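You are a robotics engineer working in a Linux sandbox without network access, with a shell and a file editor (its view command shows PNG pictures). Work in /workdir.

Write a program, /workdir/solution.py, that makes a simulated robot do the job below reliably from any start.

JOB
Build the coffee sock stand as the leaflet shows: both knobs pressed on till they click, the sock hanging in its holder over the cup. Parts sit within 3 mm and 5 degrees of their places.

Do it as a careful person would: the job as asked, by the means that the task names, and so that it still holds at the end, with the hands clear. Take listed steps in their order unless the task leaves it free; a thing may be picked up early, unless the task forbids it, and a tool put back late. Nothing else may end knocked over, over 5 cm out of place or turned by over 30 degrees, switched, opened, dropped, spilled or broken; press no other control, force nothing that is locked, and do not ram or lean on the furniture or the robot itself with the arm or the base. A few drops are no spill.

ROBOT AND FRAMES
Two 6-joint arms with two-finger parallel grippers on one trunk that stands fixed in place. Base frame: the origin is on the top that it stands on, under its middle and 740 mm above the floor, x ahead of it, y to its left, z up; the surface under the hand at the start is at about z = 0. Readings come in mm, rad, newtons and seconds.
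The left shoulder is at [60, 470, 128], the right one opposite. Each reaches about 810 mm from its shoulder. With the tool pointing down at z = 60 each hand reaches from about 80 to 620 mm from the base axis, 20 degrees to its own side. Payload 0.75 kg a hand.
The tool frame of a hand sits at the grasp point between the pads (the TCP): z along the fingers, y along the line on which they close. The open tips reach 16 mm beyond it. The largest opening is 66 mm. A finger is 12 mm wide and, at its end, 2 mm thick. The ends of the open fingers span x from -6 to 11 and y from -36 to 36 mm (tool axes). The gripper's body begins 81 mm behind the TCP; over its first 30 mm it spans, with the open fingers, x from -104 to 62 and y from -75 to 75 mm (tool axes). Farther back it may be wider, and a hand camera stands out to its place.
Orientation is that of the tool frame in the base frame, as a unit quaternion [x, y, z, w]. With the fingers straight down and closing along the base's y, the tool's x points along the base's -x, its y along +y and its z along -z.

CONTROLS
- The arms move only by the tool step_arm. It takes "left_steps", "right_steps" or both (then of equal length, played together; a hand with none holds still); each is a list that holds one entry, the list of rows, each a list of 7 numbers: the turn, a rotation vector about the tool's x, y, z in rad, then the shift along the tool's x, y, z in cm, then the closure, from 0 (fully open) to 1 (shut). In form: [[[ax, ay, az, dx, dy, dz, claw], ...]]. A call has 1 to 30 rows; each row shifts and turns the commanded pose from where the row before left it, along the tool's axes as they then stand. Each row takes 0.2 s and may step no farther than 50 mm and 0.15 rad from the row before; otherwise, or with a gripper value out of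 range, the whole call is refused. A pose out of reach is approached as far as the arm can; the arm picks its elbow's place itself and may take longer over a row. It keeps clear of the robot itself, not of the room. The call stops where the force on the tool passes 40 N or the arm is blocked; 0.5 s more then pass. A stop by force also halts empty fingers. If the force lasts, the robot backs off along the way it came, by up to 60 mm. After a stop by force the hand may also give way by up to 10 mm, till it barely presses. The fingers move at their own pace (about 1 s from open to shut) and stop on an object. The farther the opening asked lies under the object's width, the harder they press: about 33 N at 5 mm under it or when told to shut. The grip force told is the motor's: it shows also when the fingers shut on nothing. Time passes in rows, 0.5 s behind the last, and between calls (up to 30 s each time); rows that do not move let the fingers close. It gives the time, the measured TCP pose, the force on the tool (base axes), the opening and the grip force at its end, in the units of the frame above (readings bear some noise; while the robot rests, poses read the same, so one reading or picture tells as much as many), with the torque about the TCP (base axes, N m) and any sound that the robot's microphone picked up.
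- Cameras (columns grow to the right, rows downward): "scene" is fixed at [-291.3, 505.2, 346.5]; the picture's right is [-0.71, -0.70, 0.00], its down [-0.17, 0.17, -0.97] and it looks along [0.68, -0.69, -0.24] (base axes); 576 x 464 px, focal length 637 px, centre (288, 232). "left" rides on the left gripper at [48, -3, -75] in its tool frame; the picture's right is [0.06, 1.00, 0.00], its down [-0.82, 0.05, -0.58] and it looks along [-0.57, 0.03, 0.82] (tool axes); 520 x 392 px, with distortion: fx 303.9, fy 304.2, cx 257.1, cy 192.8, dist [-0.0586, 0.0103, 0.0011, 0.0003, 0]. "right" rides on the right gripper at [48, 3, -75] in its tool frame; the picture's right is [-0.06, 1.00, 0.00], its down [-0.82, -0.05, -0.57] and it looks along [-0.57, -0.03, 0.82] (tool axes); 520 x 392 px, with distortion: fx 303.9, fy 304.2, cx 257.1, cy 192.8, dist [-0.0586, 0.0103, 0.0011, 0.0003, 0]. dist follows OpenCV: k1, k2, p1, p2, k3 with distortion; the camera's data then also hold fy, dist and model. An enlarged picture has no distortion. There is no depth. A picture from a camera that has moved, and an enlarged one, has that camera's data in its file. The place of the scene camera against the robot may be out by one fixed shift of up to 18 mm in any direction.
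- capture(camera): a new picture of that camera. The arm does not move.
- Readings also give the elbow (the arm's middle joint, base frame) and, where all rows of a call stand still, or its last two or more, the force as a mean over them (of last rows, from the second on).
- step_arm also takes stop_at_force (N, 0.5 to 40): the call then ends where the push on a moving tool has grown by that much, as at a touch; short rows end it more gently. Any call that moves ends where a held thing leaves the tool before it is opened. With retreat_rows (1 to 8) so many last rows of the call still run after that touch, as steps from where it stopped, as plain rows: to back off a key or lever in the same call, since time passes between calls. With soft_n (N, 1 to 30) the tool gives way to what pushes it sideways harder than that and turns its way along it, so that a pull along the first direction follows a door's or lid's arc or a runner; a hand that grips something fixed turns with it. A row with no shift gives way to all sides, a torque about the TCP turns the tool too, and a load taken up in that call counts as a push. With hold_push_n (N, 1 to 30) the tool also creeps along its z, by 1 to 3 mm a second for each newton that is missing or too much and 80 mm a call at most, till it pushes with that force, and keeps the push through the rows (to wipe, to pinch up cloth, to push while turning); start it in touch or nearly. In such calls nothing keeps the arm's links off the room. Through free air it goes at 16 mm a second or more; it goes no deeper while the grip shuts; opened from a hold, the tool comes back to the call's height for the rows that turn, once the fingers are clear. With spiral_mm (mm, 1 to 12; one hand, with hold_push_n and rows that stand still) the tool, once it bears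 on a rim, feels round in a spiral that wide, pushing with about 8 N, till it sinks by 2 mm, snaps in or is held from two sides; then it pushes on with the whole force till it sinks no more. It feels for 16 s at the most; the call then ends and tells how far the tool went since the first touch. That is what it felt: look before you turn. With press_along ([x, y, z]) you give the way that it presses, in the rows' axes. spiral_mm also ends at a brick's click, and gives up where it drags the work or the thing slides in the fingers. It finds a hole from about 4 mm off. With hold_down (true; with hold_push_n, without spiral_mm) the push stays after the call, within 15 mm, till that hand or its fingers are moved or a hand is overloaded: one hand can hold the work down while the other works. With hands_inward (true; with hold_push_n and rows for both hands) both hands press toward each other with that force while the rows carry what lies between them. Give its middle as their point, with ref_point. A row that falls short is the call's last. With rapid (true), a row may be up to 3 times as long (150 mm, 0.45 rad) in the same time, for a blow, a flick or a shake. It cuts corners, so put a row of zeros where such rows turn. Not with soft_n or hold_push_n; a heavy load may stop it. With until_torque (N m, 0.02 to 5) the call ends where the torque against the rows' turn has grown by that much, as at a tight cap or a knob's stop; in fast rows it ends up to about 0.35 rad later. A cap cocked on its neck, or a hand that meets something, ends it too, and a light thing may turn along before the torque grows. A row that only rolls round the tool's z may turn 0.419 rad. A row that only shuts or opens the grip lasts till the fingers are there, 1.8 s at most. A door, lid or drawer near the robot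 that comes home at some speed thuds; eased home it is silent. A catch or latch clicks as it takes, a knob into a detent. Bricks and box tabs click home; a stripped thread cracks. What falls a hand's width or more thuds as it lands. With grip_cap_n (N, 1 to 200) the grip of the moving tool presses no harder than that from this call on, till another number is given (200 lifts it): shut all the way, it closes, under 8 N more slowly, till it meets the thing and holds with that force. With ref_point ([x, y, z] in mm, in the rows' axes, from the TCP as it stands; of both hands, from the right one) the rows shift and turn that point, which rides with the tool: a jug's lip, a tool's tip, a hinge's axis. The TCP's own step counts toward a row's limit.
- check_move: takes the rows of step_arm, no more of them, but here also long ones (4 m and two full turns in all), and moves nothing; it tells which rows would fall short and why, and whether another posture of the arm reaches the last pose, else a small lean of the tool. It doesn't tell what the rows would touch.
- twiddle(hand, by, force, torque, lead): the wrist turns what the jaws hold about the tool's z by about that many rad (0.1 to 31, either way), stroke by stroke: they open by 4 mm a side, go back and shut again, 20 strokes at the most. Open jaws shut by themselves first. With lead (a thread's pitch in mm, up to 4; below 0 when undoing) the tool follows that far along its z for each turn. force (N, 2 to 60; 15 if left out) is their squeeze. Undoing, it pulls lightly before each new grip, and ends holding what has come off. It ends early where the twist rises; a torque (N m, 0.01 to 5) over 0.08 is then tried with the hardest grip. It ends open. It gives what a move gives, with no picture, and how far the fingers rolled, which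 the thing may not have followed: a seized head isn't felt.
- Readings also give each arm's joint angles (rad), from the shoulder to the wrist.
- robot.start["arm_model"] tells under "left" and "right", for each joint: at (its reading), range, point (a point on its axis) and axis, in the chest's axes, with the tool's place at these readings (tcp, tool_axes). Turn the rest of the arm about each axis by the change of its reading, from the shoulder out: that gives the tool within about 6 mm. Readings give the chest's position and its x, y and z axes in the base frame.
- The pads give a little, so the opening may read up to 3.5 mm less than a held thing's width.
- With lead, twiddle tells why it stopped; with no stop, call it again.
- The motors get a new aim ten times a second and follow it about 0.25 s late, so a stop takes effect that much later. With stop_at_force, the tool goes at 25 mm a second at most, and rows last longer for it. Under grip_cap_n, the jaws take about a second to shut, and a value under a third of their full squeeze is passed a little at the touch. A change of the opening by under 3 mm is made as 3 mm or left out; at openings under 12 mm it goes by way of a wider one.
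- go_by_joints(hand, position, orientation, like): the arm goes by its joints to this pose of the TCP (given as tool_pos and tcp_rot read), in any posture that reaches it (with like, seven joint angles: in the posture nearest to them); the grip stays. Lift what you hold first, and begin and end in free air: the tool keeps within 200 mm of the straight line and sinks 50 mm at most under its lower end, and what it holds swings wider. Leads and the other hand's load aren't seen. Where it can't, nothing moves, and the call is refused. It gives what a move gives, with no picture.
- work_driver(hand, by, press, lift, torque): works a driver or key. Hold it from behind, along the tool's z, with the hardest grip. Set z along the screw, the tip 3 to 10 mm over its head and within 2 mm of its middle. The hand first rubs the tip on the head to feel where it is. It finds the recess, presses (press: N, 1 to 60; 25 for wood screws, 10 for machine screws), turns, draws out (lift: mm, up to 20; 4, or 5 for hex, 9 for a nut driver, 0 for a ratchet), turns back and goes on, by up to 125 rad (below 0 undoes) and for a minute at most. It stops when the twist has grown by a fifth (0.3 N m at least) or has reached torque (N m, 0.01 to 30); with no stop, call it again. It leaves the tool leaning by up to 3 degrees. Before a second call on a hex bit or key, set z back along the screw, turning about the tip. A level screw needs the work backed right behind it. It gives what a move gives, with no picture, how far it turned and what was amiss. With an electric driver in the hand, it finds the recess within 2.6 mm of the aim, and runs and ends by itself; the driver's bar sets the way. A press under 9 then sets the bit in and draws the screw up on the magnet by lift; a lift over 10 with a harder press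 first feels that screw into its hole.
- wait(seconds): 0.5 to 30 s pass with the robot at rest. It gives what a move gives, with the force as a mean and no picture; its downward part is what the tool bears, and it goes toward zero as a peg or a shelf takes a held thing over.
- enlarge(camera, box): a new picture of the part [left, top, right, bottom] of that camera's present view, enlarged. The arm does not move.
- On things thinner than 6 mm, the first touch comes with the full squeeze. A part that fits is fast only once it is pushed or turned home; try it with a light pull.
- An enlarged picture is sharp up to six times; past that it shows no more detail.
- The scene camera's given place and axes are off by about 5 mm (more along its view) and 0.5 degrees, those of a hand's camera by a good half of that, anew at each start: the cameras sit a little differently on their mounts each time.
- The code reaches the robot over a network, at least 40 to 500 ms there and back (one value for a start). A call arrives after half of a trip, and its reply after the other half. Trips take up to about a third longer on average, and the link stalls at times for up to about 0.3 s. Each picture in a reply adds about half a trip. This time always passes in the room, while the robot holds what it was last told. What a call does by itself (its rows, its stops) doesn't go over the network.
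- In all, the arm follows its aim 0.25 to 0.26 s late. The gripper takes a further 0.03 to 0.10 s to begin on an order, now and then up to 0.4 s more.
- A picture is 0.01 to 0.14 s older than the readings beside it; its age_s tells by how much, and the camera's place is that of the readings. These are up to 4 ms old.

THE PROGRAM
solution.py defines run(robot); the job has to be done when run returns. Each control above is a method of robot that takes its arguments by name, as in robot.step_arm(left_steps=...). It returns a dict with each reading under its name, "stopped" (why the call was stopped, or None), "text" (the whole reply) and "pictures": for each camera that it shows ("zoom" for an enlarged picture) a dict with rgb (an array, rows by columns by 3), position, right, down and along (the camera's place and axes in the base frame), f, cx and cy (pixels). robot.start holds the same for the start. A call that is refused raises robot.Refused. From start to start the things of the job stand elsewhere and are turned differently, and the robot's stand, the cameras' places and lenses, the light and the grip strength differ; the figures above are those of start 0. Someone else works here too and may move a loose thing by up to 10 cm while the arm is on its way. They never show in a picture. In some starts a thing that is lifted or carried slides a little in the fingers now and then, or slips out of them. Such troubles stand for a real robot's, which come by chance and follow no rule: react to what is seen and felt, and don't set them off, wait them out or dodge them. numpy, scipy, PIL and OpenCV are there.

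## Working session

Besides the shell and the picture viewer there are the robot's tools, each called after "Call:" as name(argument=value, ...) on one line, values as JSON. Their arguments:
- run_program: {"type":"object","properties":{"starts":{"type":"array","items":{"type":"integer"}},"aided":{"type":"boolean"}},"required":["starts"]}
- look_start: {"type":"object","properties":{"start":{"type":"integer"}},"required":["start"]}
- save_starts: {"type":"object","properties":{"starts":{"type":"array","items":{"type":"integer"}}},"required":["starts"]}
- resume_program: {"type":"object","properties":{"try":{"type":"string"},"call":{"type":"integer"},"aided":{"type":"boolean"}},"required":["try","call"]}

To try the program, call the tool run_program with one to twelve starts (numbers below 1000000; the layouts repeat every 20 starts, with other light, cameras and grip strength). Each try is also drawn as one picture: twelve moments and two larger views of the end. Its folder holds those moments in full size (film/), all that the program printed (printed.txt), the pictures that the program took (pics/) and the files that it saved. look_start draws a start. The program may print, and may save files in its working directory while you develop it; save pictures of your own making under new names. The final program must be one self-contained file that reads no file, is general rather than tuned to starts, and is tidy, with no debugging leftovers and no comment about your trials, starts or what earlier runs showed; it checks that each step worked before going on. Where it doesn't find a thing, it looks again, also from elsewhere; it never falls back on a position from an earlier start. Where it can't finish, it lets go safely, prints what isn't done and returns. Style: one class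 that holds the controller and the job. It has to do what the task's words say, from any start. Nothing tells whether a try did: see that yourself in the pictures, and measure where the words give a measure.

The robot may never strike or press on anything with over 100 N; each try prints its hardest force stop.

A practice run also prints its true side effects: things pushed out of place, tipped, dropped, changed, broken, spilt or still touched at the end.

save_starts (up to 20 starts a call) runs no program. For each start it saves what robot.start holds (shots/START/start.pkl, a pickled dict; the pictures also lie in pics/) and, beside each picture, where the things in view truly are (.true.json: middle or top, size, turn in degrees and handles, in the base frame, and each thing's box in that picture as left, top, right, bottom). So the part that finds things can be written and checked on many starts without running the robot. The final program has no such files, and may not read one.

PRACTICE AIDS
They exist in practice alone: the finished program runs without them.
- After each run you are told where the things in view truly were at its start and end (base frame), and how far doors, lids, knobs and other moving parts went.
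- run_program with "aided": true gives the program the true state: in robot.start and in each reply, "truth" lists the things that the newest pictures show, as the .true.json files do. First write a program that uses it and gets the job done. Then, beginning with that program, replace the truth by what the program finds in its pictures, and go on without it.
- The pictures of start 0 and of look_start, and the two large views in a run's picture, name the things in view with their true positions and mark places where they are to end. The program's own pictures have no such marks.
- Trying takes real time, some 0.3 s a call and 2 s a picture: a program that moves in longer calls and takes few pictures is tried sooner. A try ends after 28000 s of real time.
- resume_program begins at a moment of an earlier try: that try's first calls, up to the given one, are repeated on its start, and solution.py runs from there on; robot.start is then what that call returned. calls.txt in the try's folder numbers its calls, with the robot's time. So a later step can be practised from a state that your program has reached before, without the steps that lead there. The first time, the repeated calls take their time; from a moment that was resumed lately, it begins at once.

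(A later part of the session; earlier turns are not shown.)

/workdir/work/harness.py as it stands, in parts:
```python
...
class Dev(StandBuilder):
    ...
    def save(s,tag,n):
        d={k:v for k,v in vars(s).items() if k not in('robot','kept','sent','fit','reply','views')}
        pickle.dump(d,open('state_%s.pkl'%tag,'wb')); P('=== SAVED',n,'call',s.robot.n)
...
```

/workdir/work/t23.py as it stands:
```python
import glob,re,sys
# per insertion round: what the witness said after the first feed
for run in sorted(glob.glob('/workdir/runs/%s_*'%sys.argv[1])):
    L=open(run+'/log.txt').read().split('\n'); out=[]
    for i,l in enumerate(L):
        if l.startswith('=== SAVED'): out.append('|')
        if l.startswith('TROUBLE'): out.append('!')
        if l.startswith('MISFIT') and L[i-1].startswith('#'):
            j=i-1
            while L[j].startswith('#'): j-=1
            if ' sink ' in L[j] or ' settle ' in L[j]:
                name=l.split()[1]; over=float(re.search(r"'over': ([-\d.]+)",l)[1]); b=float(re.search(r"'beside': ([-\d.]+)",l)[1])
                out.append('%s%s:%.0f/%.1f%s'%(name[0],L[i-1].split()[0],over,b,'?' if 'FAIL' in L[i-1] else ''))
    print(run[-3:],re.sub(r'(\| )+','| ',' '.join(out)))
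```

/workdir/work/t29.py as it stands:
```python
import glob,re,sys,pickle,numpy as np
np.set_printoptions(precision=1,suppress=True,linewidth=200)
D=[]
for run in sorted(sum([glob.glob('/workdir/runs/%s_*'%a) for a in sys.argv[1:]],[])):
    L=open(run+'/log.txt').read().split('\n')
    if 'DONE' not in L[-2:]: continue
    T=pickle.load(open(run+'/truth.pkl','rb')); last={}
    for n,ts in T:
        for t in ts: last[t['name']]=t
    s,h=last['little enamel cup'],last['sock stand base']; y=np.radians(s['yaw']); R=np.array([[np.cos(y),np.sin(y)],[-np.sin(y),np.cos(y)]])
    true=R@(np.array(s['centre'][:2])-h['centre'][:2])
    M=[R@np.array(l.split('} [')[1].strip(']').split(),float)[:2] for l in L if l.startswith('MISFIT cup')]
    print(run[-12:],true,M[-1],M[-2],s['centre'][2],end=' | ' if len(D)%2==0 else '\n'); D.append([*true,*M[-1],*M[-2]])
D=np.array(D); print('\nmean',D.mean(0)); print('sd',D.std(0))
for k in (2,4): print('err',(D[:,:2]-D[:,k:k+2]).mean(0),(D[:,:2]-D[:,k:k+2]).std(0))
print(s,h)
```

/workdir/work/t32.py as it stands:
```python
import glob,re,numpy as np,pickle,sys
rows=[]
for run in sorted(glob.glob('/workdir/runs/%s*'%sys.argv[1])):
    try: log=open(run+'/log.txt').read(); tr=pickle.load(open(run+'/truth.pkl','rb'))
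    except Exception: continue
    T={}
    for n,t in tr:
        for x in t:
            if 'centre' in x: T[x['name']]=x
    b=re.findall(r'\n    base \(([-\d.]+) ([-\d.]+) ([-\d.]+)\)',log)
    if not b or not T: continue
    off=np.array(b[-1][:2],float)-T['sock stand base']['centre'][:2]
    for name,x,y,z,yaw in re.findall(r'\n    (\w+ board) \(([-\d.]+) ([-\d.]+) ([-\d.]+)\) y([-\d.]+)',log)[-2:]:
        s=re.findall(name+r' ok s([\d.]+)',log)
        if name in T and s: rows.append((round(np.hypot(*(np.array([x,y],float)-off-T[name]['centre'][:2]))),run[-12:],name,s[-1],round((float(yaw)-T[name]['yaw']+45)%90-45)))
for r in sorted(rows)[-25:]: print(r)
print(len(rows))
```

Call:
run_program(starts=[158,154,108,130,155,149,160,161,162,163,164,171], aided=true)

```text
start 158: the program ran to its end; ended at 1320 s after 729 calls; force stops 0; side effects: none; picture: runs/037_start158/film.png
truly, at the start (base frame, mm): sock stand base middle [219.0, 1.0, 18.0], turned -99.0 degrees; turned post middle [300.0, 295.0, 121.0], turned -90.0 degrees; turned post middle [300.0, 220.0, 121.0], turned -90.0 degrees; sock holder middle [201.0, -262.0, 26.0], turned -83.0 degrees; coffee sock middle [314.0, -236.0, 71.0], turned -83.0 degrees; little enamel cup middle [195.0, 196.0, 39.0], turned -90.0 degrees; post knob middle [202.0, 297.0, 24.0], turned 35.0 degrees; post knob middle [255.0, 203.0, 24.0], turned 47.0 degrees; post board middle [240.0, 240.0, 15.0], turned -90.0 degrees; sock stand leaflet middle [551.0, 88.0, 133.0], turned -94.0 degrees; sock board middle [256.0, -255.0, 55.0], turned -83.0 degrees
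truly, at the end (base frame, mm): sock stand base middle [221.0, -5.0, 18.0], turned -158.0 degrees; turned post middle [151.0, -32.0, 121.0], turned -127.0 degrees; turned post middle [290.0, 23.0, 121.0], turned -168.0 degrees; sock holder middle [220.0, -4.0, 211.0], turned 22.0 degrees; coffee sock middle [246.0, -27.0, 178.0], turned -42.0 degrees; little enamel cup middle [235.0, -17.0, 59.0], turned -42.0 degrees; post knob middle [151.0, -32.0, 231.0], turned -112.0 degrees; post knob middle [290.0, 23.0, 231.0], turned -69.0 degrees; sock board middle [256.0, -255.0, 55.0], turned -83.0 degrees; post board middle [240.0, 240.0, 15.0], turned -90.0 degrees
The stand is built.

start 154: the program ran to its end; ended at 1153 s after 757 calls; force stops 0; side effects: none; picture: runs/037_start154/film.png
truly, at the start (base frame, mm): sock stand base middle [337.0, -99.0, 18.0], turned 142.0 degrees; turned post middle [354.0, 182.0, 121.0], turned -94.0 degrees; turned post middle [350.0, 107.0, 121.0], turned -94.0 degrees; sock holder middle [252.0, -343.0, 26.0], turned -91.0 degrees; coffee sock middle [368.0, -334.0, 71.0], turned -92.0 degrees; little enamel cup middle [274.0, 113.0, 39.0], turned -125.0 degrees; post knob middle [230.0, 200.0, 24.0], turned -94.0 degrees; post knob middle [288.0, 196.0, 24.0], turned -94.0 degrees; post board middle [291.0, 131.0, 15.0], turned -94.0 degrees; sock board middle [307.0, -344.0, 55.0], turned -91.0 degrees; sock stand leaflet middle [635.0, 0.0, 133.0], turned -79.0 degrees
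truly, at the end (base frame, mm): sock stand base middle [239.0, -98.0, 18.0], turned -163.0 degrees; turned post middle [168.0, -120.0, 121.0], turned -141.0 degrees; turned post middle [311.0, -75.0, 121.0], turned -166.0 degrees; sock holder middle [239.0, -98.0, 211.0], turned 18.0 degrees; coffee sock middle [261.0, -123.0, 178.0], turned -47.0 degrees; little enamel cup middle [250.0, -111.0, 59.0], turned -47.0 degrees; post knob middle [168.0, -120.0, 231.0], turned 117.0 degrees; post knob middle [311.0, -75.0, 231.0], turned 104.0 degrees; sock board middle [307.0, -344.0, 55.0], turned -91.0 degrees; post board middle [291.0, 131.0, 15.0], turned -94.0 degrees
Mishap: the right arm was stopped: stopped in row 25 (right hand): the held thing left the tool; the commanded pose is now the measured one
The stand is built.

start 108: the program ran to its end; ended at 1185 s after 769 calls; force stops 0; side effects: none; picture: runs/037_start108/film.png
truly, at the start (base frame, mm): sock stand base middle [278.0, -46.0, 18.0], turned 58.0 degrees; turned post middle [350.0, 245.0, 121.0], turned -90.0 degrees; turned post middle [350.0, 170.0, 121.0], turned -90.0 degrees; sock holder middle [244.0, -289.0, 26.0], turned -90.0 degrees; coffee sock middle [359.0, -278.0, 71.0], turned -90.0 degrees; little enamel cup middle [262.0, 168.0, 39.0], turned 105.0 degrees; post knob middle [225.0, 255.0, 24.0], turned -90.0 degrees; post knob middle [283.0, 255.0, 24.0], turned -90.0 degrees; sock board middle [299.0, -289.0, 55.0], turned -90.0 degrees; post board middle [290.0, 190.0, 15.0], turned -90.0 degrees; sock stand leaflet middle [630.0, -11.0, 133.0], turned -91.0 degrees
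truly, at the end (base frame, mm): sock stand base middle [247.0, -44.0, 18.0], turned 19.0 degrees; turned post middle [176.0, -68.0, 121.0], turned -131.0 degrees; turned post middle [318.0, -19.0, 121.0], turned -147.0 degrees; sock holder middle [246.0, -44.0, 211.0], turned 19.0 degrees; coffee sock middle [270.0, -68.0, 178.0], turned -46.0 degrees; little enamel cup middle [260.0, -57.0, 59.0], turned -47.0 degrees; post knob middle [318.0, -19.0, 231.0], turned 19.0 degrees; post knob middle [176.0, -68.0, 231.0], turned 5.0 degrees; sock board middle [299.0, -289.0, 55.0], turned -90.0 degrees; post board middle [290.0, 190.0, 15.0], turned -90.0 degrees
The stand is built.

start 130: the program ran to its end; ended at 1046 s after 690 calls; force stops 0; side effects: none; picture: runs/037_start130/film.png
truly, at the start (base frame, mm): sock stand base middle [273.0, -11.0, 18.0], turned -29.0 degrees; turned post middle [350.0, 295.0, 121.0], turned -90.0 degrees; turned post middle [350.0, 220.0, 121.0], turned -90.0 degrees; sock holder middle [221.0, -289.0, 26.0], turned -87.0 degrees; coffee sock middle [351.0, -297.0, 68.0], turned 78.0 degrees; little enamel cup middle [245.0, 196.0, 39.0], turned -90.0 degrees; post knob middle [235.0, 277.0, 24.0], turned -77.0 degrees; post knob middle [283.0, 305.0, 24.0], turned -90.0 degrees; post board middle [290.0, 240.0, 15.0], turned -90.0 degrees; sock board middle [276.0, -286.0, 55.0], turned -87.0 degrees; sock stand leaflet middle [607.0, 101.0, 133.0], turned -91.0 degrees
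truly, at the end (base frame, mm): sock stand base middle [245.0, -23.0, 18.0], turned 17.0 degrees; turned post middle [173.0, -45.0, 121.0], turned -135.0 degrees; turned post middle [317.0, -1.0, 121.0], turned -143.0 degrees; sock holder middle [245.0, -23.0, 211.0], turned 17.0 degrees; coffee sock middle [268.0, -47.0, 178.0], turned -47.0 degrees; little enamel cup middle [257.0, -36.0, 59.0], turned -49.0 degrees; post knob middle [173.0, -45.0, 231.0], turned 130.0 degrees; post knob middle [317.0, -1.0, 231.0], turned 21.0 degrees; sock board middle [275.0, -286.0, 55.0], turned -87.0 degrees; post board middle [290.0, 240.0, 15.0], turned -90.0 degrees
The stand is built.

start 155: the program ran to its end; ended at 910 s after 628 calls; force stops 0; side effects: none; picture: runs/037_start155/film.png
truly, at the start (base frame, mm): sock stand base middle [312.0, 38.0, 18.0], turned 173.0 degrees; turned post middle [400.0, 295.0, 121.0], turned -90.0 degrees; turned post middle [400.0, 220.0, 121.0], turned -90.0 degrees; sock holder middle [320.0, -279.0, 26.0], turned -70.0 degrees; coffee sock middle [424.0, -228.0, 71.0], turned -70.0 degrees; little enamel cup middle [291.0, 223.0, 39.0], turned -74.0 degrees; post knob middle [275.0, 305.0, 24.0], turned -90.0 degrees; post knob middle [333.0, 305.0, 24.0], turned -90.0 degrees; post board middle [340.0, 240.0, 15.0], turned -90.0 degrees; sock board middle [371.0, -260.0, 55.0], turned -70.0 degrees; brown mailer right outer wall middle [350.0, -134.0, -106.0], turned to 0.0 degrees (shut 90.0, open 0.0); brown mailer middle [350.0, 0.0, -106.0], turned -90.0 degrees; sock stand leaflet middle [681.0, -15.0, 133.0], turned -82.0 degrees
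truly, at the end (base frame, mm): sock stand base middle [232.0, -33.0, 18.0], turned -167.0 degrees; turned post middle [159.0, -50.0, 121.0], turned -149.0 degrees; turned post middle [306.0, -16.0, 121.0], turned -158.0 degrees; sock holder middle [233.0, -33.0, 211.0], turned 13.0 degrees; coffee sock middle [254.0, -59.0, 178.0], turned -51.0 degrees; little enamel cup middle [243.0, -48.0, 59.0], turned -53.0 degrees; post knob middle [306.0, -16.0, 231.0], turned 149.0 degrees; post knob middle [159.0, -50.0, 231.0], turned -5.0 degrees; post board middle [340.0, 240.0, 15.0], turned -90.0 degrees; sock board middle [371.0, -260.0, 55.0], turned -70.0 degrees
truly, parts that move: brown mailer right outer wall turns from 90 (shut) to 0 (open) degrees: 0 at the start, 0 to 0 on the way, 0 at the end
The stand is built.

start 149: the program ran to its end; ended at 1510 s after 1052 calls; force stops 0; side effects: none; picture: runs/037_start149/film.png
truly, at the start (base frame, mm): sock stand base middle [315.0, -45.0, 18.0], turned 137.0 degrees; turned post middle [400.0, 245.0, 121.0], turned -90.0 degrees; turned post middle [400.0, 170.0, 121.0], turned -90.0 degrees; sock holder middle [306.0, -313.0, 26.0], turned -80.0 degrees; coffee sock middle [417.0, -281.0, 71.0], turned -80.0 degrees; little enamel cup middle [295.0, 146.0, 39.0], turned -90.0 degrees; post knob middle [354.0, 144.0, 24.0], turned -4.0 degrees; post knob middle [305.0, 250.0, 24.0], turned 105.0 degrees; post board middle [340.0, 190.0, 15.0], turned -90.0 degrees; sock board middle [360.0, -303.0, 55.0], turned -80.0 degrees; sock stand leaflet middle [645.0, -43.0, 133.0], turned -81.0 degrees
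truly, at the end (base frame, mm): sock stand base middle [233.0, -64.0, 18.0], turned -163.0 degrees; turned post middle [162.0, -86.0, 121.0], turned -151.0 degrees; turned post middle [305.0, -42.0, 121.0], turned -141.0 degrees; sock holder middle [233.0, -64.0, 211.0], turned 17.0 degrees; coffee sock middle [256.0, -88.0, 178.0], turned -46.0 degrees; little enamel cup middle [246.0, -77.0, 59.0], turned -48.0 degrees; post knob middle [305.0, -42.0, 231.0], turned 90.0 degrees; post knob middle [162.0, -86.0, 231.0], turned -78.0 degrees; sock board middle [359.0, -303.0, 55.0], turned -80.0 degrees; post board middle [340.0, 190.0, 15.0], turned -90.0 degrees
Mishap: the base is no longer where it was
Mishap: the right arm was stopped: stopped in row 29 (right hand): the held thing left the tool; the commanded pose is now the measured one
The stand is built.

start 160: the program ran to its end; ended at 1332 s after 692 calls; force stops 0; side effects: none; picture: runs/037_start160/film.png
truly, at the start (base frame, mm): sock stand base middle [334.0, -108.0, 18.0], turned -91.0 degrees; turned post middle [350.0, 195.0, 121.0], turned -90.0 degrees; turned post middle [350.0, 120.0, 121.0], turned -90.0 degrees; sock holder middle [236.0, -350.0, 26.0], turned -86.0 degrees; coffee sock middle [350.0, -329.0, 71.0], turned -86.0 degrees; little enamel cup middle [276.0, 79.0, 39.0], turned -95.0 degrees; post knob middle [225.0, 205.0, 24.0], turned -90.0 degrees; post knob middle [283.0, 205.0, 24.0], turned -90.0 degrees; post board middle [290.0, 140.0, 15.0], turned -90.0 degrees; sock stand leaflet middle [576.0, -15.0, 133.0], turned -85.0 degrees; sock board middle [291.0, -345.0, 55.0], turned -86.0 degrees
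truly, at the end (base frame, mm): sock stand base middle [243.0, -104.0, 18.0], turned -161.0 degrees; turned post middle [172.0, -129.0, 121.0], turned -137.0 degrees; turned post middle [313.0, -80.0, 121.0], turned -163.0 degrees; sock holder middle [242.0, -105.0, 211.0], turned 19.0 degrees; coffee sock middle [267.0, -129.0, 178.0], turned -44.0 degrees; little enamel cup middle [256.0, -119.0, 59.0], turned -45.0 degrees; post knob middle [314.0, -80.0, 231.0], turned 144.0 degrees; post knob middle [172.0, -129.0, 231.0], turned 109.0 degrees; sock board middle [291.0, -345.0, 55.0], turned -86.0 degrees; post board middle [290.0, 140.0, 15.0], turned -90.0 degrees
Mishap: the right arm was stopped: stopped in row 4 (right hand): the held thing left the tool; the commanded pose is now the measured one
Mishap: the left arm was stopped: stopped in row 7 (left hand): the held thing left the tool; the commanded pose is now the measured one
The stand is built.

start 161: the program ran to its end; ended at 1159 s after 676 calls; force stops 0; side effects: none; picture: runs/037_start161/film.png
truly, at the start (base frame, mm): sock stand base middle [222.0, -8.0, 18.0], turned -174.0 degrees; turned post middle [298.0, 239.0, 121.0], turned -90.0 degrees; turned post middle [298.0, 164.0, 121.0], turned -90.0 degrees; sock holder middle [199.0, -292.0, 26.0], turned -79.0 degrees; coffee sock middle [310.0, -260.0, 71.0], turned -79.0 degrees; little enamel cup middle [193.0, 141.0, 39.0], turned -90.0 degrees; post knob middle [173.0, 249.0, 24.0], turned -90.0 degrees; post knob middle [231.0, 249.0, 24.0], turned -90.0 degrees; post board middle [238.0, 184.0, 15.0], turned -90.0 degrees; sock stand leaflet middle [518.0, 76.0, 133.0], turned -95.0 degrees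; sock board middle [253.0, -282.0, 55.0], turned -79.0 degrees
truly, at the end (base frame, mm): sock stand base middle [242.0, -50.0, 18.0], turned -162.0 degrees; turned post middle [171.0, -74.0, 121.0], turned -127.0 degrees; turned post middle [314.0, -26.0, 121.0], turned -164.0 degrees; sock holder middle [243.0, -50.0, 211.0], turned 19.0 degrees; coffee sock middle [267.0, -74.0, 178.0], turned -46.0 degrees; little enamel cup middle [256.0, -62.0, 59.0], turned -45.0 degrees; post knob middle [171.0, -74.0, 231.0], turned 134.0 degrees; post knob middle [314.0, -26.0, 231.0], turned 38.0 degrees; sock board middle [253.0, -282.0, 55.0], turned -79.0 degrees; post board middle [238.0, 184.0, 15.0], turned -90.0 degrees; sock stand leaflet middle [518.0, 76.0, 133.0], turned -95.0 degrees
The stand is built.

start 162: the program ran to its end; ended at 956 s after 666 calls; force stops 0; side effects: none; picture: runs/037_start162/film.png
truly, at the start (base frame, mm): sock stand base middle [320.0, -5.0, 18.0], turned -10.0 degrees; turned post middle [400.0, 295.0, 121.0], turned -90.0 degrees; turned post middle [400.0, 220.0, 121.0], turned -90.0 degrees; sock holder middle [304.0, -242.0, 26.0], turned -85.0 degrees; coffee sock middle [417.0, -221.0, 71.0], turned -85.0 degrees; little enamel cup middle [315.0, 222.0, 39.0], turned 103.0 degrees; post knob middle [275.0, 305.0, 24.0], turned -90.0 degrees; post knob middle [333.0, 305.0, 24.0], turned -90.0 degrees; post board middle [340.0, 240.0, 15.0], turned -90.0 degrees; sock board middle [359.0, -238.0, 55.0], turned -85.0 degrees; sock stand leaflet middle [674.0, 102.0, 133.0], turned -97.0 degrees
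truly, at the end (base frame, mm): sock stand base middle [238.0, -7.0, 18.0], turned 19.0 degrees; turned post middle [168.0, -31.0, 121.0], turned -148.0 degrees; turned post middle [310.0, 18.0, 121.0], turned -148.0 degrees; sock holder middle [238.0, -7.0, 211.0], turned 19.0 degrees; coffee sock middle [262.0, -31.0, 178.0], turned -45.0 degrees; little enamel cup middle [251.0, -20.0, 59.0], turned -46.0 degrees; post knob middle [167.0, -31.0, 231.0], turned 8.0 degrees; post knob middle [310.0, 18.0, 231.0], turned 7.0 degrees; post board middle [340.0, 240.0, 15.0], turned -90.0 degrees; sock board middle [359.0, -238.0, 55.0], turned -85.0 degrees
The stand is built.

start 163: the program ran to its end; ended at 1237 s after 673 calls; force stops 0; side effects: none; picture: runs/037_start163/film.png
truly, at the start (base frame, mm): sock stand base middle [370.0, -61.0, 18.0], turned 157.0 degrees; turned post middle [405.0, 237.0, 121.0], turned -95.0 degrees; turned post middle [399.0, 162.0, 121.0], turned -95.0 degrees; sock holder middle [295.0, -300.0, 26.0], turned -90.0 degrees; coffee sock middle [410.0, -289.0, 71.0], turned -90.0 degrees; little enamel cup middle [278.0, 119.0, 39.0], turned -124.0 degrees; post knob middle [281.0, 256.0, 24.0], turned -95.0 degrees; post knob middle [312.0, 211.0, 24.0], turned -159.0 degrees; post board middle [341.0, 186.0, 15.0], turned -95.0 degrees; sock board middle [350.0, -300.0, 55.0], turned -90.0 degrees; sock stand leaflet middle [642.0, 42.0, 133.0], turned -84.0 degrees
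truly, at the end (base frame, mm): sock stand base middle [245.0, -62.0, 18.0], turned -161.0 degrees; turned post middle [175.0, -86.0, 121.0], turned -151.0 degrees; turned post middle [316.0, -37.0, 121.0], turned -163.0 degrees; sock holder middle [245.0, -62.0, 211.0], turned 19.0 degrees; coffee sock middle [269.0, -86.0, 178.0], turned -46.0 degrees; little enamel cup middle [259.0, -74.0, 59.0], turned -45.0 degrees; post knob middle [174.0, -86.0, 231.0], turned 3.0 degrees; post knob middle [316.0, -37.0, 231.0], turned -53.0 degrees; sock board middle [350.0, -300.0, 55.0], turned -90.0 degrees; post board middle [341.0, 186.0, 15.0], turned -94.0 degrees
The stand is built.

start 164: the program ran to its end; ended at 871 s after 575 calls; force stops 0; side effects: none; picture: runs/037_start164/film.png
truly, at the start (base frame, mm): sock stand base middle [270.0, -47.0, 18.0], turned -89.0 degrees; turned post middle [350.0, 245.0, 121.0], turned -90.0 degrees; turned post middle [350.0, 170.0, 121.0], turned -90.0 degrees; sock holder middle [242.0, -306.0, 26.0], turned -85.0 degrees; coffee sock middle [355.0, -285.0, 71.0], turned -85.0 degrees; little enamel cup middle [273.0, 126.0, 39.0], turned -54.0 degrees; post knob middle [225.0, 255.0, 24.0], turned -90.0 degrees; post knob middle [283.0, 225.0, 24.0], turned 134.0 degrees; post board middle [290.0, 190.0, 15.0], turned -90.0 degrees; sock stand leaflet middle [596.0, -35.0, 133.0], turned -97.0 degrees; sock board middle [297.0, -301.0, 55.0], turned -85.0 degrees; board middle [300.0, 420.0, -103.0], turned -90.0 degrees
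truly, at the end (base frame, mm): sock stand base middle [245.0, -53.0, 18.0], turned -157.0 degrees; turned post middle [176.0, -82.0, 121.0], turned -135.0 degrees; turned post middle [314.0, -24.0, 121.0], turned -159.0 degrees; sock holder middle [244.0, -53.0, 211.0], turned 22.0 degrees; coffee sock middle [271.0, -76.0, 178.0], turned -40.0 degrees; little enamel cup middle [257.0, -66.0, 59.0], turned -43.0 degrees; post knob middle [314.0, -24.0, 231.0], turned 158.0 degrees; post knob middle [176.0, -82.0, 231.0], turned -128.0 degrees; sock board middle [296.0, -301.0, 55.0], turned -85.0 degrees; post board middle [290.0, 190.0, 15.0], turned -90.0 degrees
The stand is built.

start 171: the program ran to its end; ended at 949 s after 647 calls; force stops 0; side effects: none; picture: runs/037_start171/film.png
truly, at the start (base frame, mm): sock stand base middle [269.0, -121.0, 18.0], turned 12.0 degrees; turned post middle [352.0, 182.0, 121.0], turned -89.0 degrees; turned post middle [354.0, 107.0, 121.0], turned -89.0 degrees; sock holder middle [230.0, -351.0, 26.0], turned -91.0 degrees; coffee sock middle [345.0, -341.0, 71.0], turned -91.0 degrees; little enamel cup middle [277.0, 63.0, 39.0], turned -88.0 degrees; post knob middle [227.0, 190.0, 24.0], turned -89.0 degrees; post knob middle [306.0, 163.0, 24.0], turned 32.0 degrees; post board middle [294.0, 126.0, 15.0], turned -89.0 degrees; sock board middle [285.0, -352.0, 55.0], turned -91.0 degrees; sock stand leaflet middle [582.0, -131.0, 133.0], turned -110.0 degrees
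truly, at the end (base frame, mm): sock stand base middle [234.0, -104.0, 18.0], turned 20.0 degrees; turned post middle [163.0, -129.0, 121.0], turned -133.0 degrees; turned post middle [304.0, -79.0, 121.0], turned -158.0 degrees; sock holder middle [233.0, -104.0, 211.0], turned 20.0 degrees; coffee sock middle [259.0, -127.0, 178.0], turned -43.0 degrees; little enamel cup middle [245.0, -117.0, 59.0], turned -45.0 degrees; post knob middle [163.0, -129.0, 231.0], turned 126.0 degrees; post knob middle [304.0, -79.0, 231.0], turned -92.0 degrees; sock board middle [285.0, -352.0, 55.0], turned -91.0 degrees; post board middle [294.0, 126.0, 15.0], turned -89.0 degrees
Mishap: the base is no longer where it was
The stand is built.
```

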